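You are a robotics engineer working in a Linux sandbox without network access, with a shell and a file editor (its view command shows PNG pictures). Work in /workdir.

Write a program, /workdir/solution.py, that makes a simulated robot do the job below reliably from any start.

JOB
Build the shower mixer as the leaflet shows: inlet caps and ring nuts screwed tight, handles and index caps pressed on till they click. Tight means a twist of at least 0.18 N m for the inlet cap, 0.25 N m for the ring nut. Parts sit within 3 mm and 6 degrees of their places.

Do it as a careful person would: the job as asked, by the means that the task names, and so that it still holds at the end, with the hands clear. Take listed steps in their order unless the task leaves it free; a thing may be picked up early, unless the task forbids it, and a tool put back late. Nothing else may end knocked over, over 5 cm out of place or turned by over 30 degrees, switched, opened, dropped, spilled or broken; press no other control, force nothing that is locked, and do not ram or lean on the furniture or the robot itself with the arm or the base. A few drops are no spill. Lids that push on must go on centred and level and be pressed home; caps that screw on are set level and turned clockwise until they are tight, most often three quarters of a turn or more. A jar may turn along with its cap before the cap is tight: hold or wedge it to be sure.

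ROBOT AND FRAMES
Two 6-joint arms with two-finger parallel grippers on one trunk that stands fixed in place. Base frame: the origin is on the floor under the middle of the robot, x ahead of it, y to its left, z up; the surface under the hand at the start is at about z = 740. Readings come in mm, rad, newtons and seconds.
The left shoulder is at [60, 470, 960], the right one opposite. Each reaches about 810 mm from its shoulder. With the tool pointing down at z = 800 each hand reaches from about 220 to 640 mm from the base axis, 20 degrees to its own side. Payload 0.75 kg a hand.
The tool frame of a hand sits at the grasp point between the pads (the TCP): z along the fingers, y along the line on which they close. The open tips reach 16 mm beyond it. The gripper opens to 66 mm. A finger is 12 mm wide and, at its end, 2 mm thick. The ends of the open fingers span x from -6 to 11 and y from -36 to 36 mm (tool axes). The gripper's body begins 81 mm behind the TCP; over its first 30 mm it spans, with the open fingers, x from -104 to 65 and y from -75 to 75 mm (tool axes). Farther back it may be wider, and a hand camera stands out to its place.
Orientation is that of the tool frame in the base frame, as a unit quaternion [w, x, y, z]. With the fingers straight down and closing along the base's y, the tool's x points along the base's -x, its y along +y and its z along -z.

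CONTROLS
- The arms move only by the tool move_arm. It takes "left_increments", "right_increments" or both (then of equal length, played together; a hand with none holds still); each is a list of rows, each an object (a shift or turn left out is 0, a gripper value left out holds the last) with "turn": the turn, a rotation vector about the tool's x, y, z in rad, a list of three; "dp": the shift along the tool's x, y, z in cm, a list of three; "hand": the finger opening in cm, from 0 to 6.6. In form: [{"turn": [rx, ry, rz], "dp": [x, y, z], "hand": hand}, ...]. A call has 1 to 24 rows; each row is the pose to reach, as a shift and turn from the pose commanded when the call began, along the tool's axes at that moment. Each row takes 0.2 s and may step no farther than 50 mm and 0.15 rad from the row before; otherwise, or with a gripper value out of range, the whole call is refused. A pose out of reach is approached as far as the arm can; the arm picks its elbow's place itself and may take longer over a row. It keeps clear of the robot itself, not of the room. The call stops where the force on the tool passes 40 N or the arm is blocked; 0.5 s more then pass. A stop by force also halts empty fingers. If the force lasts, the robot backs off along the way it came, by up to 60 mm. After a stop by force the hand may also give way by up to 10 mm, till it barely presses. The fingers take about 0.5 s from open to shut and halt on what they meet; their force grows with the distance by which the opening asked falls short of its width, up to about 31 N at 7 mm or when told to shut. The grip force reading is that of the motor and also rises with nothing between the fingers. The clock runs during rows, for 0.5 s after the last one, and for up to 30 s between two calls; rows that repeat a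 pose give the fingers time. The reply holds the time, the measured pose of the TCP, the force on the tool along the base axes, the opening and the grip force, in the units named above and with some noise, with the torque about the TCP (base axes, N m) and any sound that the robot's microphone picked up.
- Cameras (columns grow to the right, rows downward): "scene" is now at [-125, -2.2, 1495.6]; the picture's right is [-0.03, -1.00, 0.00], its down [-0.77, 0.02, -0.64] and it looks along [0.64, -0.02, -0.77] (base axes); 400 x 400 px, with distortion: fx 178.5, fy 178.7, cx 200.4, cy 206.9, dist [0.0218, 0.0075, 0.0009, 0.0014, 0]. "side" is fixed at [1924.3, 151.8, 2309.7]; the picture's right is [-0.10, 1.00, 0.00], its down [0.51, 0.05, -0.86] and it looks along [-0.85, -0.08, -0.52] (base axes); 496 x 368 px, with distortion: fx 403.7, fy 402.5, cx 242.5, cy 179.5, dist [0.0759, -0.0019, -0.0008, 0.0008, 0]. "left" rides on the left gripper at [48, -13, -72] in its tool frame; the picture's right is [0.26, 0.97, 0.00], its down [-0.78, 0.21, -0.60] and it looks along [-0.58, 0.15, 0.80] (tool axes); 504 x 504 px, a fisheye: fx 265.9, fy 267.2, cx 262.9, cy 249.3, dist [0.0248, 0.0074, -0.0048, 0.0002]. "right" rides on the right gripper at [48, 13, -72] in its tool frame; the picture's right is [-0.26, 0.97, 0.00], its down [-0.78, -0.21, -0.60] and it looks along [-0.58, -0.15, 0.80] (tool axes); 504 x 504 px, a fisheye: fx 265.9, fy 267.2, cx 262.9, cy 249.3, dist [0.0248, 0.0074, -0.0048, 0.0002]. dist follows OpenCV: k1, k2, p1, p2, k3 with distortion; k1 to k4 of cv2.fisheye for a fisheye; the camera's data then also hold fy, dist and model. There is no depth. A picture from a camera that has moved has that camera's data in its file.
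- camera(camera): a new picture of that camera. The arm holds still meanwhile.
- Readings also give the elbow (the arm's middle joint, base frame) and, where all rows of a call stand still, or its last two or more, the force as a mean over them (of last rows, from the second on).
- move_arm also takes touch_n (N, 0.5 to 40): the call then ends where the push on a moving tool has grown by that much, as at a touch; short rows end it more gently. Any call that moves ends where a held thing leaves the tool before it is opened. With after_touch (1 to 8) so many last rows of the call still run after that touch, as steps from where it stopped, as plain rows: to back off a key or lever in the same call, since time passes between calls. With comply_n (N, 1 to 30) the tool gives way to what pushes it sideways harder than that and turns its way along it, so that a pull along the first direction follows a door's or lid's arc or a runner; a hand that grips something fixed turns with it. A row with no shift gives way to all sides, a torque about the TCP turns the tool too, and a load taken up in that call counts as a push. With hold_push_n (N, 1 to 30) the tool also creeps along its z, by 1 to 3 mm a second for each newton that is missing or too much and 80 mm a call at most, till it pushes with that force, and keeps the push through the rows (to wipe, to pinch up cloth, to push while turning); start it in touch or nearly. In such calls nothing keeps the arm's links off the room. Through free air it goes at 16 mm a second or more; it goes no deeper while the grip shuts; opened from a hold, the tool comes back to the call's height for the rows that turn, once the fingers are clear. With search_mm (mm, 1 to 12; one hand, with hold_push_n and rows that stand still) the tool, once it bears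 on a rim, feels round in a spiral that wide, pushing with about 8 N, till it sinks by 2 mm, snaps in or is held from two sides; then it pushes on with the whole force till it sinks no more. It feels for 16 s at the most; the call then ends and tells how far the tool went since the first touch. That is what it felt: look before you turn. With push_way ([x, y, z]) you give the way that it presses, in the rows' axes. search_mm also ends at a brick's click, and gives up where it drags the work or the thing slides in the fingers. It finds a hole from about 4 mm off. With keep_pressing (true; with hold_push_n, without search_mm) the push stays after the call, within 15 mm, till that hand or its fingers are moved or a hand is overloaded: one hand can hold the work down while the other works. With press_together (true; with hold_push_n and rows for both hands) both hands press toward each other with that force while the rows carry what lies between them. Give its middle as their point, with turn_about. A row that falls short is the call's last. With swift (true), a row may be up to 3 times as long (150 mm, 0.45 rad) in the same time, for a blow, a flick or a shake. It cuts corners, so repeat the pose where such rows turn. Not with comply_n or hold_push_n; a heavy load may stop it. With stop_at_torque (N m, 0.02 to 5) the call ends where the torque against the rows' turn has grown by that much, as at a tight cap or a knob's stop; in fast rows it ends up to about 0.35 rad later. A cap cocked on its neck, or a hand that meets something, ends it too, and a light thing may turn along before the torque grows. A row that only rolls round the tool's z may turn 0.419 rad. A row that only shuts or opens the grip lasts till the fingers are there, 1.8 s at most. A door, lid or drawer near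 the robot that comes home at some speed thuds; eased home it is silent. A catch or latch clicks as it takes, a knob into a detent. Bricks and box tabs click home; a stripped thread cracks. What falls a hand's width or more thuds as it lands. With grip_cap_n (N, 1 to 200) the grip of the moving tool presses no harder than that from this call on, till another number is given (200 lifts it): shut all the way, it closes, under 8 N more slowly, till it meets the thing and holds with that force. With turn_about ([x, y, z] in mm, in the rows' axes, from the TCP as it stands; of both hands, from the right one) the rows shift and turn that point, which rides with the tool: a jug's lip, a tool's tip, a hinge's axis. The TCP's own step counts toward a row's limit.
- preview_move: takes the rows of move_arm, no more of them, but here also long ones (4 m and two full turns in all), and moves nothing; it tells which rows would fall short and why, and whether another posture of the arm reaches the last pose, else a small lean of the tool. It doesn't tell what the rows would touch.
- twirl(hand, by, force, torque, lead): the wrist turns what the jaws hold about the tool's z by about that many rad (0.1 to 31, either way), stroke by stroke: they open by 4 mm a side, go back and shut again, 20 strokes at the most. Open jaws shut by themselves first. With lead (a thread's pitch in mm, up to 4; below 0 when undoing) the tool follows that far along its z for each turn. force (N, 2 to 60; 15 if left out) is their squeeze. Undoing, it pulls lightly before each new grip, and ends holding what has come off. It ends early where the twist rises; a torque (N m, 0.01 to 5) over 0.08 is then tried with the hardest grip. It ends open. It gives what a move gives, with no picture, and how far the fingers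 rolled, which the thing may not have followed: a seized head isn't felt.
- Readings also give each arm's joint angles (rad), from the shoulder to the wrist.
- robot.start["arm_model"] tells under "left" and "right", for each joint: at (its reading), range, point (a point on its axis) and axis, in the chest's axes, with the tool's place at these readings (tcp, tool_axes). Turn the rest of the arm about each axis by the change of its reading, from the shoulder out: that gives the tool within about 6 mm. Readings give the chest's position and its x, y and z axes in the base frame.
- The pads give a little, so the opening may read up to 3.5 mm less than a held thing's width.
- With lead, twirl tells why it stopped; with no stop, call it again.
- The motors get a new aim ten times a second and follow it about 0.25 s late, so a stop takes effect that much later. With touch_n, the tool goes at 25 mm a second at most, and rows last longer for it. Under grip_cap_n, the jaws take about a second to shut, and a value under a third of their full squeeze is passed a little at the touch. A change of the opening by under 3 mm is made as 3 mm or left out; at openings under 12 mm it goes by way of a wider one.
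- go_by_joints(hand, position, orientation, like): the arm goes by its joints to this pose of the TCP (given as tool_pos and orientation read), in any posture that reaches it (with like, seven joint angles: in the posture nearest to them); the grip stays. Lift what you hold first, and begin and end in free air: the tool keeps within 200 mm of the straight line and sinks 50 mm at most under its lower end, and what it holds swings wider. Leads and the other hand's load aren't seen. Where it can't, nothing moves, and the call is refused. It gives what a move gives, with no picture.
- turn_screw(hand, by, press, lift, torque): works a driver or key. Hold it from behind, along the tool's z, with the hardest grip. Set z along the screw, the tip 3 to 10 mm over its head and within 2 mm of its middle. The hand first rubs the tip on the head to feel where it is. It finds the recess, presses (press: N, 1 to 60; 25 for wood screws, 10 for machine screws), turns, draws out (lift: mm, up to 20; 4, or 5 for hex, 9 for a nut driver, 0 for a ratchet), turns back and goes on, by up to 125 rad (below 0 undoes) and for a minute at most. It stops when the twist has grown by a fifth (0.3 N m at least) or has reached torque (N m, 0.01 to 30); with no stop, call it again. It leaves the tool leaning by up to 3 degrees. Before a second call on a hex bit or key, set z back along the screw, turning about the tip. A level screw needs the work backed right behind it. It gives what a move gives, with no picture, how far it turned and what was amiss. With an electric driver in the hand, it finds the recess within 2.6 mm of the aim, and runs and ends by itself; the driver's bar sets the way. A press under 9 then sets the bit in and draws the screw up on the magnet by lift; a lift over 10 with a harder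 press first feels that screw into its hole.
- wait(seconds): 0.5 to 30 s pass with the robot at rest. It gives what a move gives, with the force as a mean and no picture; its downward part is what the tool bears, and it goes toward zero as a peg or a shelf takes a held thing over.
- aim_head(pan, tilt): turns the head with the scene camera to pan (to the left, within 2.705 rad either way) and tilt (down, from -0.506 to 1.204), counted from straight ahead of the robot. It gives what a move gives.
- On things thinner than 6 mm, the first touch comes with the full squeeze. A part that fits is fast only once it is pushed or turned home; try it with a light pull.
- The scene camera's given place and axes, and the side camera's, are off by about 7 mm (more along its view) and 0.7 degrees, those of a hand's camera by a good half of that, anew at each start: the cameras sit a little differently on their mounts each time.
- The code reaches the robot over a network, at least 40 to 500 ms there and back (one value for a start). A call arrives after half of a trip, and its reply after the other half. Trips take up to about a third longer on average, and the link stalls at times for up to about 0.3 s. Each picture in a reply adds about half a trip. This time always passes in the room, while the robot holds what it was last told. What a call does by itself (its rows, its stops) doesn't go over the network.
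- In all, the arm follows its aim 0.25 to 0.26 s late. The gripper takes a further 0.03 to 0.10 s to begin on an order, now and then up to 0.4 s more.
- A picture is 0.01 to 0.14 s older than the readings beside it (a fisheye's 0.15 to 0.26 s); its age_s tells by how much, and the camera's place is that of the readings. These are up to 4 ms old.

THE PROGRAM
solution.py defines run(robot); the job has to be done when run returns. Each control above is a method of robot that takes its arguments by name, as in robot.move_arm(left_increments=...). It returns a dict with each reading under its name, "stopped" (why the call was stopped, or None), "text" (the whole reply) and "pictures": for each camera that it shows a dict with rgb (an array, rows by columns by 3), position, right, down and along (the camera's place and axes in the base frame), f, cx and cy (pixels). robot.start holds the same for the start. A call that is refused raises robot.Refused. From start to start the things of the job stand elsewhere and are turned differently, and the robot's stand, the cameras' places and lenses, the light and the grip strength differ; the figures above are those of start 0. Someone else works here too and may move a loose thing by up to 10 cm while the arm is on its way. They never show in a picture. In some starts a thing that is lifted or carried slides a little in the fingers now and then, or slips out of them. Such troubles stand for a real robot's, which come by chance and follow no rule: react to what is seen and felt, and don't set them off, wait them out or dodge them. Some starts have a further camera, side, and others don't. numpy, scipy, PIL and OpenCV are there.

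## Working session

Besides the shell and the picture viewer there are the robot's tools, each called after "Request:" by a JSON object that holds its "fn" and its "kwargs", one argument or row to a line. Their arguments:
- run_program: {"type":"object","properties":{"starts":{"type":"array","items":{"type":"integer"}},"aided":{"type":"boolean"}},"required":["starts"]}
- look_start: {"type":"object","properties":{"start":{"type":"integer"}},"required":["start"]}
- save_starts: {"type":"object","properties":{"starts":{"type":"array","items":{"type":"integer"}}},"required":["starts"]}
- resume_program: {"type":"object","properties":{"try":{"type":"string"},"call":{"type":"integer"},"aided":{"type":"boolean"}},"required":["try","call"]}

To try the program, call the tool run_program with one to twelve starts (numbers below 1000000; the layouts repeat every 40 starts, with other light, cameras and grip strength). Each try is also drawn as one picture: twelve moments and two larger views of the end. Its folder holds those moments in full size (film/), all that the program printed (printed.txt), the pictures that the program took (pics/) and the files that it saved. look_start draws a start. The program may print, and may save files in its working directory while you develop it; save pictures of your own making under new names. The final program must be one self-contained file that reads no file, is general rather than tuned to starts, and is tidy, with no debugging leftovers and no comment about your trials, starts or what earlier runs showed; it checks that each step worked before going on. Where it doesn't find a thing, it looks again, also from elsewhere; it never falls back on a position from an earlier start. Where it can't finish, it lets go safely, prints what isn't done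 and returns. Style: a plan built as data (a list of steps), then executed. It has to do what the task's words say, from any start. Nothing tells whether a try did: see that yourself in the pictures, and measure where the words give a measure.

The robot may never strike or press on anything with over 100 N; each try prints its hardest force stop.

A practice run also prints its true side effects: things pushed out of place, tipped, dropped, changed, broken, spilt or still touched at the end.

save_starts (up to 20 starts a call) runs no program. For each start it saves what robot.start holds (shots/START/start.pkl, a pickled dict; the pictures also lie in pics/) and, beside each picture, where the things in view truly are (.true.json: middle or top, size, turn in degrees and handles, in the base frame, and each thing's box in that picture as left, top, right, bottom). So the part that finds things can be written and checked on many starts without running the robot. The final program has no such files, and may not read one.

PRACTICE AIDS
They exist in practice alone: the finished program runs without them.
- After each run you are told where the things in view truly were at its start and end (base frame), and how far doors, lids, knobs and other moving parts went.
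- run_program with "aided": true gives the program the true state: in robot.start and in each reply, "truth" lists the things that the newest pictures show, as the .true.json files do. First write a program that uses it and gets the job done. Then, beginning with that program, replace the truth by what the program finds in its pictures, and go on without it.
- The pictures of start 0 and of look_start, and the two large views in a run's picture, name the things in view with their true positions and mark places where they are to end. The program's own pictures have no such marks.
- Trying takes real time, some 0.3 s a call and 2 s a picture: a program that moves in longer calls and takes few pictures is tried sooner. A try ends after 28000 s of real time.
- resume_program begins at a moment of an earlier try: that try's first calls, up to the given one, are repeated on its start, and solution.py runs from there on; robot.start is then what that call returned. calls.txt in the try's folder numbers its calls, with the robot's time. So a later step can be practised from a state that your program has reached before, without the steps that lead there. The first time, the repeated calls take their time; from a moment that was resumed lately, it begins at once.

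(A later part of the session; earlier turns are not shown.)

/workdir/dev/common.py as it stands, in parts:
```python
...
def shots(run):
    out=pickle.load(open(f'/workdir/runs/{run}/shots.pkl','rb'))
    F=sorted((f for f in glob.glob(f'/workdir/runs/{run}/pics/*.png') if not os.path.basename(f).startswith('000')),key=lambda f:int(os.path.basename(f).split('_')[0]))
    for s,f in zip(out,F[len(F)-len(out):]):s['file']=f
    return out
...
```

```bash
cd /workdir; cat src/e_arm.py
```

```text
# ---------------------------------------------------------------- arms

JOINTS = [0, 1, 3, 4, 5, 6]
UNROLLED = np.array([1, 1, 1, 1, 1, 0])
DOWN = np.diag([-1.0, 1.0, -1.0])
OPEN = 66.0
REACH = 550.0
TIPS = np.array([3.1, 0.0, 16.0])


class Trouble(Exception):
    """Something did not go as it should; the message says what."""


class Chain:
    """The kinematics of one arm as its motors read."""

    def __init__(self, start, side):
        model = start["arm_model"][side]
        chest = pose(nearest_rotation(np.array(start["chest axes"]).T), start["chest position"])
        self.rest = np.array(model["at"])[JOINTS]
        self.low, self.high = (np.array(model["range"])[JOINTS] + [0.04, -0.04]).T
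        self.points = apply(chest, np.array(model["point"])[JOINTS])
        self.axes = unit(np.array(model["axis"])[JOINTS] @ chest[:3, :3].T)
        self.tool = chest @ pose(nearest_rotation(np.array(model["tool_axes"]).T), model["tcp"])

    def forward(self, q):
        """The tool's pose, and its shift and turn along the base axes for each joint."""
        T, axes, points = np.eye(4), [], []
        for axis, point, angle in zip(self.axes, self.points, q - self.rest):
            axes.append(T[:3, :3] @ axis)
            points.append(apply(T, point))
            R = rot(axis * angle)
            T = T @ pose(R, point - R @ point)
        T = T @ self.tool
        return T, np.vstack([np.cross(axes, T[:3, 3] - points).T, np.array(axes).T])

    def solve(self, goal, q):
        """The joint angles near q that reach a pose, or None."""
        weight = np.repeat([1, 200], 3)
        for _ in range(50):
            T, J = self.forward(q)
            miss, J = between(T, goal) * weight, J * weight[:, None]
            if np.abs(miss).max() < 0.01:
                return q
            step = np.linalg.solve(J.T @ J + 4 * np.eye(6), J.T @ miss)
            q = q + step * min(1, 0.3 / np.abs(step).max())
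            q = np.r_[np.clip(q, self.low, self.high)[:5], wrap(q[5])]
        return None


def between(a, b):
    """The shift and turn from pose a to pose b along the base axes."""
    return np.r_[b[:3, 3] - a[:3, 3], rotvec(b[:3, :3] @ a[:3, :3].T)]


class Arm:
    """One arm with its hand and camera.

    The motors' readings are off by an angle at each joint. A Kalman filter learns these angles, the
    height and lean of the arm's mount and the body's place from pictures of the body; all poses
    that go in and out are true ones. Friction makes each joint trail its aim, which is made up for."""

    def __init__(self, robot, side):
        self.robot, self.side = robot, side
        self.way = 1 if side == "left" else -1
        self.chain = Chain(robot.start, side)
        self.shoulder = self.chain.points[1]
        self.state = np.zeros(12)
        self.doubt = np.diag(np.array([.01, .025, .025, .06, .035, .06, 3, .004, .004, 100, 100, 1]) ** 2)
        self.trail = np.array([[-2, -42, -11, -2, -4, -2], [2, -4, 3, 2, 3, 2]]) / 1000
        self.heading = np.ones(6, int)
        self.clicked, self.adrift = False, True
        self.take(robot.start)
        self.aim = self.q.copy()
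        self.commanded = self.chain.forward(self.aim)[0]
        self.mount = inv(self.commanded) @ View(robot.start["pictures"][side]).given
        self.white = None

    # readings

    def take(self, reply):
        self.stopped = reply.get("stopped")
        self.clicked |= bool(re.search("heard:.*(snap|click)", reply.get("text", "")))
        self.gap = reply[self.side + "_finger_gap"]
        self.force = np.array(reply[self.side + "_force"], float)
        self.moment = np.array(reply[self.side + "_moment"], float)
        q = np.array(reply[self.side + "_joint angles"])[JOINTS]
        read = pose(quat_matrix(reply[self.side + "_orientation"]), reply[self.side + "_tool_pos"])
        T, J = self.chain.forward(q)
        weight = np.repeat([0.08, 0.001], 3) ** -2.0
        self.q = q + np.linalg.solve(J.T * weight @ J + np.eye(6) / 0.0007 ** 2, J.T * weight @ between(T, read))

    @staticmethod
    def footing(state):
        return pose(None, (400, 0, TABLE + state[6])) @ pose(rot([*state[7:9], 0])) @ pose(None, (-400, 0, -TABLE))

    def place(self, q, state=None):
        state = self.state if state is None else state
        return self.footing(state) @ self.chain.forward(q + state[:6])[0]

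    @property
    def tool(self):
        return self.place(self.q)

    def joints_for(self, T, near=None):
        offsets = self.state[:6]
        q = self.chain.solve(inv(self.footing(self.state)) @ T, (self.q if near is None else near) + offsets)
        if q is None or (q - offsets < self.chain.low - 0.03).any() or (q - offsets > self.chain.high + 0.03).any():
            return None
        return q - offsets

    def bearing(self, p):
        return math.atan2(p[1] - self.shoulder[1], p[0] - self.shoulder[0])

    def stretch(self, T):
        """How far the wrist is from the shoulder with the tool at this pose."""
        return norm(apply(T, (0, 0, -200)) - self.shoulder)

    def over(self, p, swing=0.0, back=0.0, reach=REACH, lean=0.0):
        """The tool pointing at a point from this far back, swung round from the arm's own bearing and
        leaning about its closing axis no more than its reach asks for."""
        upright = pose(rot(EZ * (self.bearing(p) + swing)) @ DOWN, p)
        for angle in np.arange(lean, 1.0, 0.02):
            T = upright @ pose(rot(-EY * angle * np.sign(math.cos(swing)))) @ pose(None, -EZ * back)
            if self.stretch(T) < reach:
                break
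        return T

    # motion

    def play(self, aims, hand=None, **options):
        """One call of move_arm through these joint aims; hand is one opening or one for each aim."""
        back = inv(self.commanded)
        poses = [self.chain.forward(q)[0] for q in aims]
        rows = [{"dp": (d[:3] / 10).tolist(), "turn": d[3:].tolist()} for d in (twist(back @ T) for T in poses)]
        if hand is not None:
            for row, gap in zip(rows, np.broadcast_to(hand, len(rows))):
                row["hand"] = float(np.clip(gap, 0, OPEN)) / 10
        return self.send(rows, aims[-1], **options)

    def send(self, rows, aim, **options):
        self.take(self.robot.move_arm(**{self.side + "_increments": rows}, **options))
        self.adrift |= bool(self.stopped)
        self.aim = (self.q if self.stopped else aim).copy()
        self.commanded = self.chain.forward(self.aim)[0]
        return not self.stopped

    def roll_to(self, angle):
        """Turn the last joint alone to an angle."""
        while abs(angle - self.aim[5]) > 0.01:
            by = np.clip(angle - self.aim[5], -2.9, 2.9)
            n = math.ceil(abs(by) / 0.4)
            self.heading[5] = by > 0
            if not self.send([{"turn": [0, 0, -by * (k + 1) / n]} for k in range(n)], self.aim + by * (1 - UNROLLED)):
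                raise Trouble(f"the {self.side} wrist was stopped: {self.stopped}")

    def resync(self):
        """At first and after a stop the commanded pose is not known; a move by joints, in free air, sets it."""
        if not self.adrift:
            return
        aim = self.q + self.trail.mean(0)
        T = self.chain.forward(aim)[0]
        quaternion = Rotation.from_matrix(T[:3, :3]).as_quat()[[3, 0, 1, 2]]
        with suppress(self.robot.Refused):
            self.take(self.robot.go_by_joints(hand=self.side, position=T[:3, 3].tolist(),
                                              orientation=quaternion.tolist(), like=np.insert(aim, 2, 0).tolist()))
            self.aim, self.commanded, self.adrift = aim, T, bool(self.stopped)

    def ahead(self, q, change):
        """The aim that brings the joints to q when they come there by this change."""
        self.heading = np.where(np.abs(change) > 2e-4, change > 0, self.heading).astype(int)
        return q + self.trail[self.heading, range(6)]

    def route(self, goals, step, turn):
        """Joint angles along straight lines through the goals, or None where they are out of reach."""
        path = [self.q]
        for goal in goals:
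            start, end = path[-1], self.joints_for(goal, path[-1])
            if end is None:
                return None
            T = self.place(start * UNROLLED)
            d = between(T, self.place(end * UNROLLED))
            n = max(1, math.ceil(max(norm(d[:3]) / step, (norm(d[3:]) + abs(end[5] - start[5])) / turn)))
            for k in np.arange(1, n + 1) / n:
                q = self.joints_for(pose(rot(d[3:] * k) @ T[:3, :3], T[:3, 3] + d[:3] * k), path[-1] * UNROLLED)
                if q is None:
                    return None
                path.append(np.r_[q[:5], start[5] + k * (end[5] - start[5])])
        return path

    def follow(self, path, hand=None, rest=2, **options):
        """Go along a path of joint angles; tells whether its end was reached without a stop."""
        aims = [self.aim]
        for a, b in zip(path, path[1:]):
            aim = self.ahead(b, b - a)
            d = between(self.chain.forward(aims[-1])[0], self.chain.forward(aim)[0])
            n = math.ceil(max(norm(d[:3]) / 45, norm(d[3:]) / 0.14, 1e-6))
            aims += list(np.linspace(aims[-1], aim, n + 1)[1:])
        aims = aims[1:] + aims[-1:] * rest
        calls = np.array_split(aims, math.ceil(len(aims) / 22))
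        return all(self.play(rows, hand, **options) for rows in calls)

    def push(self, *goals, step=3.0, turn=0.12, hand=None):
        """Move through the goals in straight lines; the tool may bear on something."""
        path = self.route(goals, step, turn)
        if path is None:
            raise Trouble(f"the {self.side} arm cannot reach {goals[-1][:3, 3].round()}")
        if not self.follow(path, hand):
            raise Trouble(f"the {self.side} arm was stopped: {self.stopped}")
        return path

    def go(self, *goals, step=25.0, hand=None):
        """Move through free air."""
        path = self.push(*goals, step=step, hand=hand)
        self.learn_trail(path[max(len(path) - 3, 0)])

    def learn_trail(self, before):
        """Learn how far the joints trail from those that have just come from these angles."""
        for j in np.flatnonzero((self.q - before) * (2 * self.heading - 1) > 0.003):
            way = self.heading[j]
            news = np.clip(self.aim[j] - self.q[j] - self.trail[way, j], -0.01, 0.01)
            self.trail[:, j] += news * np.where([way == 0, way == 1], 0.35, 0.15)
        self.trail += np.outer([-0.5, 0.5], np.maximum(0.002 - (self.trail[1] - self.trail[0]), 0))

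    def settle(self, goal, across=0.9, along=1.2, tilt=0.02, spin=0.06, point=(0, 0, 16), tries=12):
        """Creep till a point of the tool is where the goal pose has it; returns what is left over."""
        stuck = np.zeros(6)
        scale = np.array([across, across, along, tilt, tilt, spin])
        for left in range(tries, -1, -1):
            T, J = self.chain.forward(self.q + self.state[:6])
            J[:3] += np.cross(J[3:].T, T[:3, :3] @ point).T
            miss = between(self.tool @ pose(None, point), goal @ pose(None, point))
            worst = max(norm(miss[:2]) / across, abs(miss[2]) / along, norm(miss[3:5]) / tilt, abs(miss[5]) / spin)
            if worst < 1 + 0.1 * max(0, tries - left - 4) or not left:
                log('      settle', tries - left, miss[:3], miss[3:] * 1000)  # DEV
                return miss
            A, b = J / scale[:, None], miss / scale
            step = self.fewest_joints(A, b)
            before, way = self.q, (step > 0).astype(int)
            turned = (way != self.heading) & (step != 0)
            stuck[turned] = 0
            aim = np.where(turned, self.q + 0.75 * self.trail[way, range(6)] + 0.25 * self.trail[1 - way, range(6)],
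                           self.aim) + step + np.sign(step) * stuck
            self.heading = np.where(step != 0, way, self.heading)
            if not self.play([(self.aim + aim) / 2, aim]):
                raise Trouble(f"the {self.side} arm was stopped: {self.stopped}")
            stuck = np.where(np.abs(self.q - before) < 0.3 * np.abs(step), stuck + 0.001, 0)

    @staticmethod
    def fewest_joints(A, b):
        """The joint step that best makes up a miss, given that each joint that moves adds scatter."""
        best = (np.inf, None)
        for code in range(1, 64):
            used = [j for j in range(6) if code >> j & 1]
            step = np.zeros(6)
            step[used] = np.linalg.solve(A[:, used].T @ A[:, used], A[:, used].T @ b)
            cost = ((b - A @ step) ** 2).sum() + (A[:, used] ** 2).sum() * 0.0012 ** 2
            best = min(best, (cost, step), key=lambda pair: pair[0])
        return best[1]

    def shut(self):
        self.play([self.aim] * 4, 0)

    def release(self, gap):
        """Stop pushing or pulling, then open the fingers."""
        easy = self.q + self.trail.mean(0)
        self.play(list(np.linspace(self.aim, easy, 4)[1:]))
        self.play([self.aim] * 2, gap)

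    # camera

    def look(self):
        """A picture with the fingers masked and the camera's true pose."""
        view = View(self.robot.camera(camera=self.side)["pictures"][self.side], self.white)
        view.q, view.gap = self.q, self.gap
        view.pose = self.tool @ self.mount
        view.bare = view.blind.copy()
        view.blind |= finger_mask(view, self.mount, self.gap)
        return view

    def find_fingers(self, view):
        """Learn how the camera sits on the hand from where the open fingers show."""
        masked, view.blind = view.blind, view.bare
        fit = view.fit(finger_shape(view.gap, self.mount[:3, 3]), inv(self.mount), loose(5, 0.007),
                       (12, 10, 8, 6, 4, 3, 2, 1.2, 0.8))
        view.blind = masked
        if fit.support < 0.6:
            return False
        self.mount, self.white = inv(fit.pose), view.white
        view.pose = self.place(view.q) @ self.mount
        view.blind = view.bare | finger_mask(view, self.mount, view.gap)
        return True

    def body_seen(self, q, state):
        return inv(self.place(q, state) @ self.mount) @ flat_pose(*state[9:11], TABLE, state[11])

    def forget_body(self, T):
        self.state[9:] = *T[:2, 3], yaw_of(T)
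        self.doubt[9:], self.doubt[:, 9:] = 0, 0
        self.doubt[9:, 9:] = np.diag([50.0, 50.0, 0.5]) ** 2

    def calibrate(self, view, fit):
        """One update of the filter from a fit of the body; returns how surprising it was."""
        noise = np.linalg.inv(fit.info + loose(20, 0.2)) + np.linalg.inv(loose(0.25, 0.0015))
        state, tiny = self.state, np.r_[[1e-5] * 6, 1e-2, 1e-5, 1e-5, 1e-2, 1e-2, 1e-5]
        for _ in range(3):
            miss = twist(inv(fit.pose) @ self.body_seen(view.q, state))
            H = np.array([twist(inv(fit.pose) @ self.body_seen(view.q, state + d)) - miss for d in np.diag(tiny)]).T / tiny
            spread = np.linalg.inv(H @ self.doubt @ H.T + noise)
            news = H @ (state - self.state) - miss
            state = self.state + self.doubt @ H.T @ spread @ news
        surprise = float(news @ spread @ news)
        if surprise < 40:
            self.state, self.doubt = state, self.doubt - self.doubt @ H.T @ spread @ H @ self.doubt
            view.pose = self.place(view.q) @ self.mount
        return surprise


class Wrench:
    """A hand that turns a threaded part about the upright axis through a point at its fingertips."""

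    def __init__(self, arm, name, point):
        self.arm, self.name, self.point = arm, name, point
        self.kind, self.heading, self.zero = KINDS[name], arm.bearing(point), 0.0
        self.zero = self.joints(0.0)[5]

    def at(self, wrist, z=0.0):
        """The tool's pose on the axis for an angle of the last joint."""
        return pose(rot(EZ * (self.heading + wrist - self.zero)) @ DOWN, self.point + EZ * z) @ pose(None, -TIPS)

    def joints(self, wrist, z=0.0):
        q = self.arm.joints_for(self.at(wrist, z))
        if q is None:
            raise Trouble(f"the {self.name} cannot be reached from straight above")
        return q

    def come_down(self):
        above = self.at(self.zero, self.kind.height + 8)
        self.arm.go(above, hand=self.kind.width + 16)
        self.arm.settle(above, 2.5, 4, tries=5)

    def grip(self, wrist):
        arm = self.arm
        arm.push(self.at(arm.q[5]), step=5)
        arm.roll_to(wrist + 0.05)
        arm.push(self.at(wrist))
        arm.settle(self.at(wrist))
        arm.shut()
        log('   regrip', arm.gap)  # DEV
        self.centred()

    def ungrip(self):
        self.arm.play([self.arm.aim] * 2, self.kind.width + 16)

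    def centred(self):
        """Learn where the axis is from the shut fingers; tells whether the part is still well between them."""
        if abs(self.arm.gap - self.kind.width + 1) > 3:
            raise Trouble(f"the fingers do not hold the {self.name}")
        tool = self.arm.tool
        along, across = (apply(tool, TIPS) - self.point) @ tool[:3, :2]
        self.point = self.point + 0.4 * across * tool[:3, 1] * [1, 1, 0]
        log('         drift', along, across, self.arm.q[5], self.arm.moment[2], self.arm.gap, self.arm.force)  # DEV
        return abs(along) < 4.5

    def turn(self, start, by, pace, **options):
        """Turn clockwise; tells whether that went without a stop and left the grip sound."""
        wrists = np.linspace(start, start - by, math.ceil(by / pace) + 1)
        through = self.arm.follow([self.joints(wrist, -1.5) for wrist in wrists], **options)
        return self.centred() and through

    def stroke(self):
        """Grip, turn as far as the wrist goes and let go; tells whether the part turned freely."""
        self.grip(2.8)
        free = all(self.turn(start, 0.875, 0.13, rest=0, stop_at_torque=0.12) and self.arm.moment[2] < 0.2
                   for start in 2.8 - 0.875 * np.arange(6))
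        self.ungrip()
        return free

    def strain(self):
        """Grip, turn a little and slowly and let go; returns the greatest twist felt."""
        self.grip(self.zero + 0.2)
        felt = []
        for start in self.zero + 0.2 - 0.075 * np.arange(7):
            sound = self.turn(start, 0.075, 0.02)
            felt.append(self.arm.moment[2])
            if not sound:
                break
        self.ungrip()
        return max(felt)
```

```bash
cd /workdir; cat src/a_math.py src/b_shape.py src/c_view.py; cat dev/v3.py dev/v4.py dev/common.py dev/o2.py
```

```text
import math
import re
from collections import namedtuple
from contextlib import suppress
from functools import cached_property

import cv2
import numpy as np
from scipy.spatial import ConvexHull
from scipy.spatial.transform import Rotation

# ---------------------------------------------------------------- geometry

EX, EY, EZ = np.eye(3)


def rot(v):
    return cv2.Rodrigues(np.asarray(v, float))[0]


def rotvec(R):
    w = np.array([R[2, 1] - R[1, 2], R[0, 2] - R[2, 0], R[1, 0] - R[0, 1]]) / 2
    s, c = np.linalg.norm(w), (np.trace(R) - 1) / 2
    if c < -0.99:
        return cv2.Rodrigues(np.ascontiguousarray(R))[0].ravel()
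    return w * (math.atan2(s, c) / s if s > 1e-12 else 1.0)


def norm(v):
    return np.linalg.norm(v, axis=-1)


def unit(v):
    v = np.asarray(v, float)
    return v / (norm(v)[..., None] + 1e-12)


def dot(a, b):
    return (a * b).sum(-1)


def wrap(a):
    return (a + math.pi) % (2 * math.pi) - math.pi


def ramp(value, low, high):
    return np.clip((value - low) / (high - low), 0, 1)


def square_grid(xs, ys):
    """The points of a level grid as rows, y running fastest."""
    return np.stack(np.meshgrid(xs, ys, [0.0], indexing="ij"), -1).reshape(-1, 3)


def nearest_rotation(M):
    u, _, v = np.linalg.svd(M)
    return u @ v


def quat_matrix(q):
    q = unit(q)
    return rot(unit(q[1:]) * 2 * math.atan2(norm(q[1:]), q[0]))


def turn_between(a, b):
    """The smallest rotation that takes direction a to direction b."""
    c = np.cross(a, b)
    return rot(unit(c) * math.atan2(norm(c), a @ b))


def pose(R=None, p=(0, 0, 0)):
    T = np.eye(4)
    if R is not None:
        T[:3, :3] = R
    T[:3, 3] = p
    return T


def flat_pose(x, y, z, yaw=0.0):
    return pose(rot(EZ * yaw), (x, y, z))


def yaw_of(T):
    return math.atan2(T[1, 0], T[0, 0])


def upright(T, about=(0, 0, 0)):
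    """A pose stood straight up, with one of its points kept in place."""
    R = rot(EZ * yaw_of(T))
    return pose(R, apply(T, about) - R @ about)


def inv(T):
    return pose(T[:3, :3].T, -T[:3, :3].T @ T[:3, 3])


def apply(T, X):
    return np.asarray(X, float) @ T[:3, :3].T + T[:3, 3]


def nudge(d):
    """The pose made of a shift d[:3] and a rotation vector d[3:]."""
    return pose(rot(d[3:]), d[:3])


def twist(T):
    return np.r_[T[:3, 3], rotvec(T[:3, :3])]


def moved(T, shift):
    return pose(T[:3, :3], T[:3, 3] + shift)


def sample(image, uv):
    """Bilinear samples of an image at an array of pixel places."""
    flat = np.asarray(uv, np.float32).reshape(-1, 2)
    n = len(flat)
    flat = np.vstack([flat, np.zeros((-n % 512 + 512, 2), np.float32)]).reshape(-1, 512, 2)
    out = cv2.remap(image, flat, None, cv2.INTER_LINEAR, borderMode=cv2.BORDER_REPLICATE)
    return out.reshape(-1, *image.shape[2:])[:n].reshape(uv.shape[:-1] + image.shape[2:])


# ---------------------------------------------------------------- shapes

GREY, BRASS, RED, BLUE, CHROME, DARK, BORE, GLARE = range(8)
TINT = np.array([[0, 0, 0], [.65, .1, -.75], [.82, -.41, -.41], [-.7, -.05, .75], [0, 0, 0], [0, 0, 0],
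                 [.65, .1, -.75], [0, 0, 0]])


class Shape:
    """A rigid thing as solids that hide what is behind them and as samples along its edges.

    An edge sample is a point on the core of a rounded edge, with its tangent, the normals of the
    two faces that meet there, the radius of the rounding, its stuff, and how well it shows as an
    outline and as a crease."""

    def __init__(self):
        self.edges = np.zeros((0, 18))
        self.rods, self.blocks = [], []

    def add(self, core, tangent, n1, n2, radius, stuff, outline, crease, kind=0):
        rows = np.zeros((len(core), 18))
        rows[:, 0:3], rows[:, 3:6], rows[:, 6:9], rows[:, 9:12] = core, tangent, n1, n2
        rows[:, 12:17] = radius, stuff, outline, crease, kind
        rows[:, 17] = self.edges[:, 17].max(initial=-1) + 1
        self.edges = np.vstack([self.edges, rows])

    def line(self, a, b, n1, n2, radius, stuff, outline, crease, kind=0, step=2.5):
        a, b = np.array(a, float), np.array(b, float)
        n = max(2, int(norm(b - a) / step))
        core = a + np.outer((np.arange(n) + .5) / n, b - a)
        self.add(core, unit(b - a), n1, n2, radius, stuff, outline, crease, kind)

    def ring(self, at, r, z, face, side, radius, stuff, outline, crease, kind=0):
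        """A circular edge between a face looking up (+1) or down and a wall looking out (+1) or in."""
        n = int(np.clip(r * 3.5, 24, 64))
        a = np.arange(n) * 2 * math.pi / n
        out = np.c_[np.cos(a), np.sin(a), np.zeros(n)]
        core = np.array([at[0], at[1], z - face * radius]) + out * (r - side * radius)
        self.add(core, np.cross(EZ, out), EZ * face, out * side, radius, stuff, outline, crease, kind)

    def rod(self, at, r, z0, z1, stuff, fillet=0.0, top=0.5, sides=1.0, foot=1.0, seam=0.0, bore=0.0):
        self.rods.append((at[0], at[1], r, z0, z1, stuff, bore))
        self.ring(at, r, z1, 1, 1, fillet, stuff, 1.0 if top else 0.0, top)
        if foot:
            self.ring(at, r, z0, -1, 1, min(fillet, 0.5), stuff, foot, 0)
        if seam:
            self.ring(at, r, z0, 1, 1, 0, stuff, 0, seam)
        if sides and z1 - z0 > 3:
            for way in (1, -1):
                self.line((*at, z0 + 1), (*at, z1 - 1), EX, EX, r, stuff, sides, 0, way, 1.5)

    def hole(self, at, r, z, fillet, stuff, weight):
        self.ring(at, r, z, 1, -1, fillet, stuff, weight, weight, 2)

    def block(self, lo, hi, stuff, fillet=0.0, outline=1.0, crease=0.0, foot=1.0):
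        lo, hi = np.array(lo, float), np.array(hi, float)
        self.blocks.append((*lo, *hi, stuff))
        ends = {-1: lo + fillet, 1: hi - fillet}
        for k in range(3):
            i, j = (k + 1) % 3, (k + 2) % 3
            for si in (-1, 1):
                for sj in (-1, 1):
                    a, b = ends[-1].copy(), ends[1].copy()
                    a[i], a[j] = b[i], b[j] = ends[si][i], ends[sj][j]
                    low = (i == 2 and si < 0) or (j == 2 and sj < 0)
                    if b[k] - a[k] > 6:
                        self.line(a, b, np.eye(3)[i] * si, np.eye(3)[j] * sj, fillet, stuff,
                                  outline * (foot if low else 1), 0 if low else crease, step=3.5)

    def patch(self, x0, x1, y0, y1, z, stuff, weight):
        corners = [(x0, y0, z), (x1, y0, z), (x1, y1, z), (x0, y1, z)]
        for k in range(4):
            a, b = np.array(corners[k]), np.array(corners[(k + 1) % 4])
            self.line(a, b, EZ, np.cross(unit(b - a), EZ), 0, stuff, weight, weight, 3, 2.0)

    def joined(self, other, at):
        """This shape with another one standing at a place in its frame."""
        s = Shape()
        rows = other.edges.copy()
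        rows[:, :3] += at
        rows[:, 17] += self.edges[:, 17].max(initial=-1) + 1
        s.edges = np.vstack([self.edges, rows])
        s.rods = self.rods + [(x + at[0], y + at[1], r, z0 + at[2], z1 + at[2], *more)
                              for x, y, r, z0, z1, *more in other.rods]
        s.blocks = self.blocks + [(*(np.array(b[:3]) + at), *(np.array(b[3:6]) + at), b[6]) for b in other.blocks]
        return s

    def cast(self, eye, rays):
        """How far each ray from the eye goes till it meets a solid, and that solid's stuff."""
        depths, stuffs = [np.full((len(rays), 1), 1e6)], [-1]
        d = np.where(np.abs(rays) < 1e-9, 1e-9, rays)
        if self.rods:
            x, y, r, z0, z1, stuff, _ = np.array(self.rods).T
            ox, oy = eye[0] - x, eye[1] - y
            a = (d[:, 0] ** 2 + d[:, 1] ** 2)[:, None]
            b = d[:, :1] * ox + d[:, 1:2] * oy
            disc = b * b - a * (ox * ox + oy * oy - r * r)
            root = np.sqrt(np.maximum(disc, 0))
            t0, t1 = (z0 - eye[2]) / d[:, 2:], (z1 - eye[2]) / d[:, 2:]
            near = np.maximum((-b - root) / a, np.minimum(t0, t1))
            far = np.minimum((-b + root) / a, np.maximum(t0, t1))
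            depths.append(np.where((disc > 0) & (near < far) & (near > 0), near, 2e6))
            stuffs += list(stuff)
        if self.blocks:
            B = np.array(self.blocks)
            t0, t1 = (B[:, :3] - eye) / d[:, None], (B[:, 3:6] - eye) / d[:, None]
            near, far = np.minimum(t0, t1).max(2), np.maximum(t0, t1).min(2)
            depths.append(np.where((near < far) & (near > 0), near, 2e6))
            stuffs += list(B[:, 6])
        depths = np.hstack(depths)
        return depths.min(1), np.array(stuffs, int)[depths.argmin(1)]

    def contour(self, eye):
        """The edges that show from the eye: points, outward normals, weights, stuff inside and
        outside, and the number of the edge that each belongs to."""
        E = self.edges
        core, tangent, n1, n2 = E[:, 0:3], E[:, 3:6], E[:, 6:9], E[:, 9:12]
        radius, stuff, outline, crease, kind = E[:, 12:17].T
        v = unit(eye - core)
        across = unit(np.cross(tangent, v))
        f1, f2 = dot(n1, v), dot(n2, v)
        wall = np.abs(kind) == 1
        rim = ((f1 > 0) != (f2 > 0)) & (kind != 3) | wall
        both = (f1 > 0) & ((f2 > 0) | (kind == 3)) & ~wall
        out = across * np.where(wall, kind, np.sign(dot(across, np.where(rim[:, None], n1 + n2, n2))))[:, None]
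        lean = (radius / norm(eye - core))[:, None]
        X = core + radius[:, None] * np.where(rim[:, None], out * np.sqrt(1 - lean ** 2) + v * lean, unit(n1 + n2))
        weight = np.where(rim, outline, np.where(both, crease, 0))
        keep = weight > 0
        X, out, weight, stuff, kind, rim = X[keep], out[keep], weight[keep], stuff[keep], kind[keep], rim[keep]
        reach = norm(X - eye)
        probe = X + out * np.where(rim & (kind < 2), 1.5, 0)[:, None]
        depth, behind = self.cast(eye, unit(probe - eye))
        seen = depth > reach - 1.2
        behind = np.where(kind < 2, np.where(rim, behind, stuff), np.where((kind == 2) & (stuff == BRASS), BORE, GREY))
        return X[seen], out[seen], weight[seen], stuff[seen].astype(int), behind[seen].astype(int), E[keep, 17][seen]


# ---------------------------------------------------------------- pictures

Fit = namedtuple("Fit", "pose info support count")


class View:
    """One picture with its lens. Poses handed to it are those of a thing in the camera's frame."""

    def __init__(self, picture, white=None):
        self.f = np.array([picture["f"], picture.get("fy", picture["f"])])
        self.c = np.array([picture["cx"], picture["cy"]])
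        self.dist = np.array(picture.get("dist", [0] * 5), float)
        self.fisheye = picture.get("model") == "fisheye"
        axes = np.array([picture["right"], picture["down"], picture["along"]]).T
        self.given = pose(nearest_rotation(axes), picture["position"])
        self.raw = np.asarray(picture["rgb"])
        self.blind = np.zeros(self.raw.shape[:2], np.uint8)
        if self.fisheye:
            v, u = np.mgrid[:self.raw.shape[0], :self.raw.shape[1]]
            self.blind[np.hypot(u - self.c[0], v - self.c[1]) > 1.02 * self.f[0]] = 1
        self.white = self.find_white() if white is None else white
        self.rgb = cv2.GaussianBlur((self.raw / self.white).astype(np.float32), (0, 0), 0.6)
        self.in_front = []

    def find_white(self):
        """The colour of the bare table: the commonest tint among bright, nearly grey pixels."""
        px = self.raw[::3, ::3].reshape(-1, 3).astype(float) + 1
        tint = np.log(px[:, [0, 2]] / px[:, 1:2])
        ok = (px[:, 1] > 90) & (px.max(1) < 252) & (np.abs(tint).max(1) < 0.2)
        if ok.sum() < 50:
            return np.full(3, 200.0)
        mid = np.median(tint[ok], 0)
        for width in (0.12, 0.08, 0.05):
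            near = ok & (norm(tint - mid) < width)
            mid = tint[near].mean(0) if near.any() else mid
        return 200 * np.exp([mid[0], 0, mid[1]])

    @cached_property
    def tints(self):
        """For each pixel and each stuff, how much the pixel has that stuff's colour."""
        logs = np.log(self.rgb + 0.04)
        a, b = logs[..., 0] - logs[..., 1], logs[..., 1] - logs[..., 2]
        maps = np.zeros((*a.shape, len(TINT)), np.float32)
        maps[..., BRASS] = ramp(b, 0.2, 0.45) * ramp(a, -0.05, 0.05) * ramp(b - a, -0.15, 0.05)
        maps[..., RED] = ramp(a, 0.25, 0.5) * ramp(a - b, 0.1, 0.3)
        maps[..., BLUE] = ramp(-a - b, 0.45, 0.7)
        maps[..., GREY] = 1 - maps.max(-1)
        maps[..., GLARE] = ramp(self.raw[..., :2].min(-1), 230.0, 248.0)
        return maps

    @cached_property
    def edges(self):
        """For each pixel and each of eight directions, how sharp an edge passes near it."""
        gx, gy = (cv2.Sobel(self.rgb, cv2.CV_32F, k, 1 - k) / 8 for k in (1, 0))
        xx, yy, xy = dot(gx, gx), dot(gy, gy), dot(gx, gy)
        size = np.sqrt((xx + yy) / 3) / (0.25 + cv2.blur(self.rgb.mean(-1), (7, 7)))
        size = np.maximum(size - 0.5 * cv2.blur(size, (9, 9)), 0) * (self.blind == 0)
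        angle, sharp = np.arctan2(2 * xy, xx - yy), size ** 2 / (size ** 2 + 0.015 ** 2)
        return np.dstack([cv2.dilate((sharp * ramp(np.cos(angle - k * math.pi / 4), 0.5, 0.85)).astype(np.float32),
                                     np.ones((3, 3))) for k in range(8)])

    def project(self, X):
        k = self.dist
        if self.fisheye:
            r = np.hypot(X[..., 0], X[..., 1]) + 1e-9
            a = np.arctan2(r, X[..., 2])
            s = a * a
            scale = a * (1 + s * (k[0] + s * (k[1] + s * (k[2] + s * k[3])))) / r
            return X[..., :2] * scale[..., None] * self.f + self.c
        xy = X[..., :2] / np.maximum(X[..., 2:], 1e-6)
        s = dot(xy, xy)[..., None]
        skew = 2 * k[[2, 3]] * xy.prod(-1)[..., None] + k[[3, 2]] * (s + 2 * xy * xy)
        return (xy * (1 + s * (k[0] + s * k[1])) + skew) * self.f + self.c

    def rays(self, uv):
        goal = np.asarray(uv, float)
        xy = (goal - self.c) / self.f
        for _ in range(6):
            a = norm(xy)[..., None] + 1e-9
            ray = np.concatenate([xy * np.sin(a) / a, np.cos(a)] if self.fisheye else [xy, a * 0 + 1], -1)
            xy = xy + (goal - self.project(ray)) / self.f
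        return unit(ray)

    def clear(self, uv):
        """Which pixel places lie in the picture and not behind the hand."""
        h, w = self.blind.shape
        u, v = np.rint(uv[..., 0]).astype(int), np.rint(uv[..., 1]).astype(int)
        inside = (u > 2) & (v > 2) & (u < w - 3) & (v < h - 3)
        return inside & (self.blind[np.clip(v, 0, h - 1), np.clip(u, 0, w - 1)] == 0)

    def outline(self, shape, T):
        """The edges of a shape that this picture should show, with their normals in the picture."""
        X, out, weight, inner, outer, ids = shape.contour(inv(T)[:3, 3])
        Xc = apply(T, X)
        uv = self.project(Xc)
        n = unit(self.project(apply(T, X + 0.1 * out)) - uv)
        ok = self.clear(uv) & (Xc[:, 2] > 5)
        for other, To in self.in_front:
            if other is not shape:
                for side in (-2.5, 2.5):
                    ray = self.rays(uv + side * n) @ To[:3, :3]
                    ok &= other.cast(inv(To)[:3, 3], ray)[0] > norm(Xc)
        return X[ok], uv[ok], n[ok], weight[ok], inner[ok], outer[ok], ids[ok]

    def strength(self, uv, n, inner, outer, offsets):
        """How strongly each sample's kind of edge shows at offsets along its normal."""
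        along = np.c_[-n[:, 1], n[:, 0]][:, None]
        at = uv[:, None] + offsets[None, :, None] * n[:, None]
        step = 0.7 * n[:, None]
        g = sum(sample(self.rgb, at + s * along - step) - sample(self.rgb, at + s * along + step) for s in (-1, 1)) / 2.8
        level = sample(self.rgb, at).mean(-1).mean(-1, keepdims=True)
        tint = TINT[inner] - TINT[np.maximum(outer, 0)]
        coloured = (norm(tint) > 0.3)[:, None]
        grey = g.mean(-1)
        plain = np.where((outer == BORE)[:, None], np.maximum(grey, -0.4 * grey), 0.8 * norm(g) / 1.732)
        plain = np.where((inner == DARK)[:, None] & (outer != DARK)[:, None], np.maximum(-grey, 0), plain)
        value = np.where(coloured, 1.3 * np.maximum(dot(g, unit(tint)[:, None]), 0), plain)
        return value / (0.25 + level) * self.clear(at)

    def peaks(self, shape, T, reach):
        """For each edge sample, the places along its normal where the picture has an edge."""
        X, uv, n, weight, inner, outer, ids = self.outline(shape, T)
        offsets = np.arange(-reach, reach + 0.1, 0.5)
        s = self.strength(uv, n, inner, outer, offsets)
        a, b, c = s[:, :-2], s[:, 1:-1], s[:, 2:]
        top = (b > a) & (b >= c) & (a > 0) & (c > 0)
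        place = offsets[1:-1] + 0.25 * (a - c) / np.minimum(a - 2 * b + c, -1e-9) * top
        height = np.where(top, b * b / (b * b + 0.03 ** 2), 0) * (0.6 + 0.4 * b / (b.max(1, keepdims=True) + 1e-9))
        return X, uv, n, weight, ids, place, height

    def fit(self, shape, T, prior, scales=(3, 2, 1.2, 0.8), centre=None):
        """Move a shape till its edges lie on those of the picture.

        prior is the information matrix, in the shape's frame, of its pose about centre."""
        centre = T if centre is None else centre
        info, support, count = np.zeros((6, 6)), 0.0, 0
        for scale in scales:
            X, uv, n, weight, ids, place, height = self.peaks(shape, T, math.ceil(2.5 * scale + 1))
            count = len(X)
            if count < 8:
                return Fit(T, np.zeros((6, 6)), 0.0, count)
            slope = np.stack([dot(self.project(apply(T, X + 0.01 * e)) - uv, n) / 0.01 for e in np.eye(3)], 1)
            J = np.hstack([slope, np.cross(X, slope)])
            d, off = np.zeros(6), twist(inv(centre) @ T)
            for _ in range(5):
                miss = place - (J @ d)[:, None]
                vote = height * np.exp(-0.5 * (miss / scale) ** 2)
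                best = vote.argmax(1)[:, None]
                vote, miss = np.take_along_axis(vote, best, 1)[:, 0], np.take_along_axis(miss, best, 1)[:, 0]
                w = weight * vote / (2 * max(scale, 0.8)) ** 2
                info = J.T @ (J * w[:, None])
                d = d + np.linalg.solve(info + prior, J.T @ (w * miss) - prior @ (off + d))
            T = T @ nudge(d)
            support = float(weight @ vote / weight.sum())
        return Fit(T, info, support, count)


def loose(shift, turn):
    """The information matrix of a pose known to these standard deviations."""
    return np.diag(np.r_[np.ones(3) * shift, np.ones(3) * turn] ** -2.0)

from common import *
S=shots(sys.argv[1]);ims=[]
a,b=int(sys.argv[2]),int(sys.argv[3])
for s in S:
    if a<=s['call']<=b:
        v=mkview(s);it=[(BODY if n=='body' else KINDS[n].shape,T) for n,T in s['fits']]
        im=draw(v,it,(60,20,460,400),1.0 if len(sys.argv)<5 else float(sys.argv[4]));cv2.putText(im,f"{s['call']} {s['tag']}",(5,15),0,0.5,(0,0,255),1);ims.append(im)
mont(ims[:12],'m.png',4)
from common import *
ims=[]
for a in sys.argv[1:]:
    run,call=a.split(':')
    for s in shots(run):
        if s['call']==int(call):
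            v=mkview(s);it=[(BODY if n=='body' else KINDS[n].shape,T) for n,T in s['fits']]
            ims.append(draw(v,it[-1:],(130,90,400,360),2));ims.append(draw(v,[],(130,90,400,360),2))
mont(ims,'m.png',2)
import sys,pickle,glob,json,time,os
sys.path.insert(0,'/workdir/dev')
def _load(names):
    for f in names: exec(compile(open(f).read(),f,'exec'),globals())
_load(sorted(glob.glob('/workdir/src/[a-z]_*.py')))
from mont import mont
np.set_printoptions(suppress=True,linewidth=200,precision=2)
def pics(run):
    out=[]
    for k,e in pickle.load(open(f'/workdir/runs/{run}/log.pkl','rb')):
        if k=='pic':
            p=dict(list(e['reply']['pictures'].values())[0]);p['truth']=e['reply'].get('truth');p['last']=e['last'];p['tag']=e['tag'];p['side']=e['side'];out.append(p)
    return out
def truth(start,name):
    T={}
    for f in glob.glob(f'/workdir/shots/{start}/pics/*.true.json'):
        for t in json.load(open(f))['things']:
            if t['name']==name:T[tuple(t['centre'])]=flat_pose(t['centre'][0],t['centre'][1],t['foot_top_z'][0],np.radians(t['yaw']))
    return list(T.values())
def draw(view,items,box=None,s=3,gamma=1,flip=False):
    if box is None: box=(0,0,view.raw.shape[1],view.raw.shape[0])
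    elif box=='auto':
        uv=np.vstack([view.outline(sh,T)[1] for sh,T in items]+[np.zeros((0,2))])
        if len(uv)==0: uv=np.array([[100,100],[400,400]])
        lo=np.maximum(uv.min(0)-15,0).astype(int);hi=(uv.max(0)+15).astype(int);box=(*lo,*hi)
        if s>20: s=s/max(hi-lo)
    im=(255*(view.raw[box[1]:box[3],box[0]:box[2],::-1]/255.)**gamma).astype(np.uint8)
    im=cv2.resize(im,None,fx=s,fy=s,interpolation=cv2.INTER_CUBIC)
    for sh,T in items:
        X,uv,n,w,ids,place,h=view.peaks(sh,T,3)
        if not len(X):continue
        vote=(h*np.exp(-0.5*(place/0.8)**2)).max(1)
        for u,v in zip(uv,vote):
            cv2.circle(im,tuple(np.rint(((u-box[:2]+.5)*s-.5)*8).astype(int).tolist()),8,(0,255,0) if v>0.35 else (255,0,255),-1,cv2.LINE_AA,3)
    return im
def grid(p,box,s,name=None,gamma=1):
    im=cv2.resize((255*(p['rgb'][box[1]:box[3],box[0]:box[2],::-1]/255.)**gamma).astype(np.uint8),None,fx=s,fy=s,interpolation=cv2.INTER_CUBIC)
    if name:cv2.imwrite(name,im)
    return im
def shots(run):
    out=pickle.load(open(f'/workdir/runs/{run}/shots.pkl','rb'))
    F=sorted((f for f in glob.glob(f'/workdir/runs/{run}/pics/*.png') if not os.path.basename(f).startswith('000')),key=lambda f:int(os.path.basename(f).split('_')[0]))
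    for s,f in zip(out,F[len(F)-len(out):]):s['file']=f
    return out
def mkview(s):
    if 'rgb' not in s['pic']:s['pic']['rgb']=cv2.imread(s['file'])[...,::-1].copy()
    v=View(s['pic'],s['white']);v.pose=s['pose'];v.gap=s['gap'];v.q=s['q'];v.mount=s['mount'];v.bare=v.blind.copy();v.blind|=finger_mask(v,s['mount'],s['gap']);return v
def tpose(t): return flat_pose(t['centre'][0],t['centre'][1],t['foot_top_z'][0],np.radians(t['yaw']))
from common import *
NAMES={'left':list(KINDS)[:5],'right':list(KINDS)[5:]}
for run in sys.argv[1:]:
    for s in shots(run):
        if s['tag']=='over' and s['side']=='left':
            v=mkview(s);t=time.time();F=spot_parts(v,NAMES[s['side']]);dt=time.time()-t
            T=[x for x in s['truth'] if x['name'] in NAMES[s['side']]];out=[];used=set()
            for f in F:
                d=[norm(f.pose[:2,3]-x['centre'][:2]) for x in T];k=int(np.argmin(d));ok=d[k]<38 and T[k]['name']==f.name and k not in used
                if ok:used.add(k)
                nm=''.join(w[:2] for w in f.name.split())
                if ok or f.score>0.4:out.append(('' if ok else '!')+'%s %.2f'%(nm,f.score)+('' if ok else '(%s %d)'%(T[k]['name'][:5],d[k])))
            print(run[4:],s['side'][0],'%.1fs'%dt,' '.join(out),'MISS',[T[k]['name'] for k in range(len(T)) if k not in used])
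```

```bash
cd /workdir; grep -n "sees\|TROUBLE\|DONE\|MOVED\|CALL" runs/020_start18/log.txt | cut -c1-330 | head -60; cd dev; python3 v3.py 020_start18 50 125
```

```text
4:24 MOVED mixer body [427.0, -27.0, 769.0] [740.0, 798.0] tilt 0 from [555. -29. 769.]
5:25 MOVED mixer body [314.0, -2.0, 769.0] [740.0, 798.0] tilt 0 from [555. -29. 769.]
9:54 DONE 1 mixer body t=103 
10:56       sees ring nut 0.91 [616. 284.] red cartridge 0.67 [558. 219.] inlet cap 0.85 [455. 149.] inlet cap 0.75 [454. 211.] inlet cap 0.73 [618. 198.] mesh strainer 0.96 [452. 323.]
11:58       sees ring nut 0.88 [616. 194.] ring nut 0.85 [615. 286.] mesh strainer 0.61 [742.  58.]
12:60       sees red cartridge 0.81 [559. 218.] ring nut 0.91 [617. 284.] inlet cap 0.91 [456. 148.] inlet cap 0.86 [456. 210.] ring nut 0.63 [619. 192.] mesh strainer 0.95 [454. 323.] mesh strainer 0.86 [452. 269.]
30:90 DONE 2 mesh strainer t=154 TRUE off [0.  0.2] z [28. 50.] tilt 0 yaw -128.0 body [314.  -2.] 160
31:92       sees ring nut 0.89 [616. 285.] red cartridge 0.66 [557. 219.] inlet cap 0.82 [455. 149.] inlet cap 0.75 [454. 211.] inlet cap 0.75 [618. 198.]
32:94       sees ring nut 0.87 [616. 193.] ring nut 0.86 [615. 286.] mesh strainer 0.61 [741.  58.]
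33:96       sees
34:98       sees ring nut 0.91 [615. 282.] ring nut 0.85 [616. 191.] mesh strainer 0.65 [513. 544.]
35:100       sees mesh strainer 0.64 [462. 576.]
36:102       sees mesh strainer 0.86 [681. 546.]
37:104       sees red cartridge 0.79 [557. 221.] blue cartridge 0.76 [500. 211.] ring nut 0.93 [617. 196.] ring nut 0.93 [616. 288.] inlet cap 0.68 [456. 151.]
38:105    CALL move_arm {} | stopped in row 15 (left hand): the force on the tool passed its limit at 40 N (the readings are from after the stop); the commanded pose is now the measured one
39:105 TROUBLE the left arm was stopped: stopped in row 15 (left hand): the force on the tool passed its limit at 40 N (the readings are from after the stop); the commanded pose is now the measured one TRUE off [  0.  -93.8] z [28. 50.] tilt 0 yaw -128.0 body [314.  -2.] 160
```

View /workdir/dev/m.png

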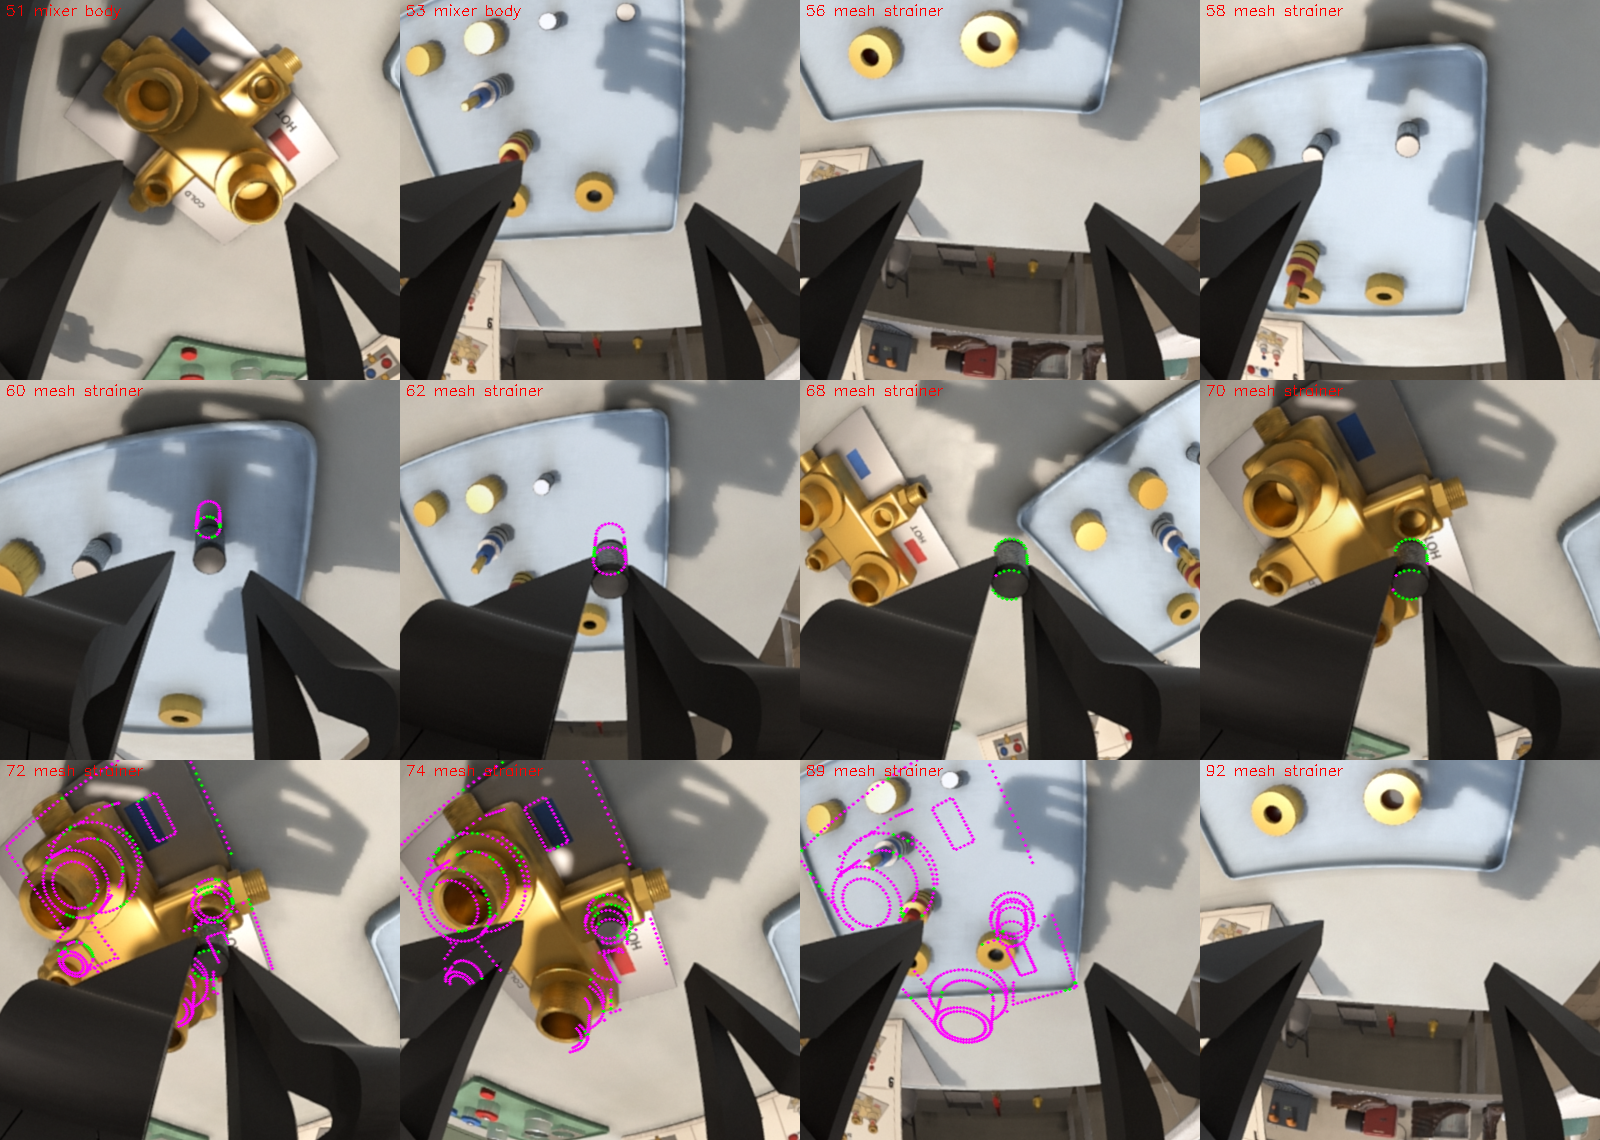

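```bash
cd /workdir; tail -20 runs/020_start18/log.txt | cut -c1-300; python3 - <<'E'
import pickle
S=pickle.load(open('/workdir/runs/020_start18/shots.pkl','rb'))
for s in S:
    if 55<=s['call']<=106: print(s['call'],s['pose'][:3,3].round(),[(t['centre'],t['tilt']) for t in s['truth'] or [] if t['name']=='mesh strainer'])
E
```

```text
    found = self.examine(arm, likely[0]) if likely else None
            ~~~~~~~~~~~~^^^^^^^^^^^^^^^^
  File "solution.py", line 1395, in examine
    view, seen = self.survey(arm)
                 ~~~~~~~~~~~^^^^^
  File "solution.py", line 1377, in survey
    view = arm.look()
  File "solution.py", line 1802, in _rec_look
    v = _look(self)
  File "solution.py", line 850, in look
    view = View(self.robot.camera(camera=self.side)["pictures"][self.side], self.white)
                ~~~~~~~~~~~~~~~~~^^^^^^^^^^^^^^^^^^
  File "solution.py", line 1794, in g
    s.n += 1; r = f(**kw); s.note(r)
                           ~~~~~~^^^
  File "solution.py", line 1790, in note
    if t['foot_top_z'][0] < 750 or name not in KINDS: old.append(np.array(t['centre']))
       ~^^^^^^^^^^^^^^
KeyError: 'foot_top_z'

56 [466. 312. 974.] [([456.0, 318.0, 755.0], 0), ([456.0, 263.0, 755.0], 0)]
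58 [553. 315. 941.] [([456.0, 318.0, 755.0], 0), ([456.0, 263.0, 755.0], 0)]
60 [386. 333. 896.] [([456.0, 318.0, 755.0], 0), ([456.0, 263.0, 755.0], 0)]
62 [395. 329. 857.] [([456.0, 318.0, 755.0], 0), ([456.0, 263.0, 755.0], 0)]
68 [397. 327. 966.] [([457.0, 317.0, 881.0], 0), ([456.0, 263.0, 755.0], 0)]
70 [341. 166. 958.] [([383.0, 125.0, 873.0], 1), ([456.0, 263.0, 755.0], 0)]
72 [287.  83. 900.] [([329.0, 42.0, 816.0], 0), ([456.0, 263.0, 755.0], 0)]
74 [288.  86. 883.] [([329.0, 45.0, 798.0], 1), ([456.0, 263.0, 755.0], 0)]
89 [283.  88. 889.] [([330.0, 42.0, 779.0], 0), ([456.0, 263.0, 755.0], 0)]
92 [466. 310. 975.] [([330.0, 42.0, 779.0], 0), ([456.0, 263.0, 755.0], 0)]
94 [553. 313. 943.] [([330.0, 42.0, 779.0], 0), ([456.0, 263.0, 755.0], 0)]
96 [621. 113. 830.] [([330.0, 42.0, 779.0], 0), ([456.0, 263.0, 755.0], 0)]
98 [505. 439. 966.] [([330.0, 42.0, 779.0], 0), ([456.0, 263.0, 755.0], 0)]
100 [450. 519. 897.] [([330.0, 42.0, 779.0], 0), ([456.0, 263.0, 755.0], 0)]
102 [401. 545. 899.] [([330.0, 42.0, 779.0], 0), ([456.0, 263.0, 755.0], 0)]
104 [467. 171. 954.] [([330.0, 42.0, 779.0], 0), ([456.0, 263.0, 755.0], 0)]
```

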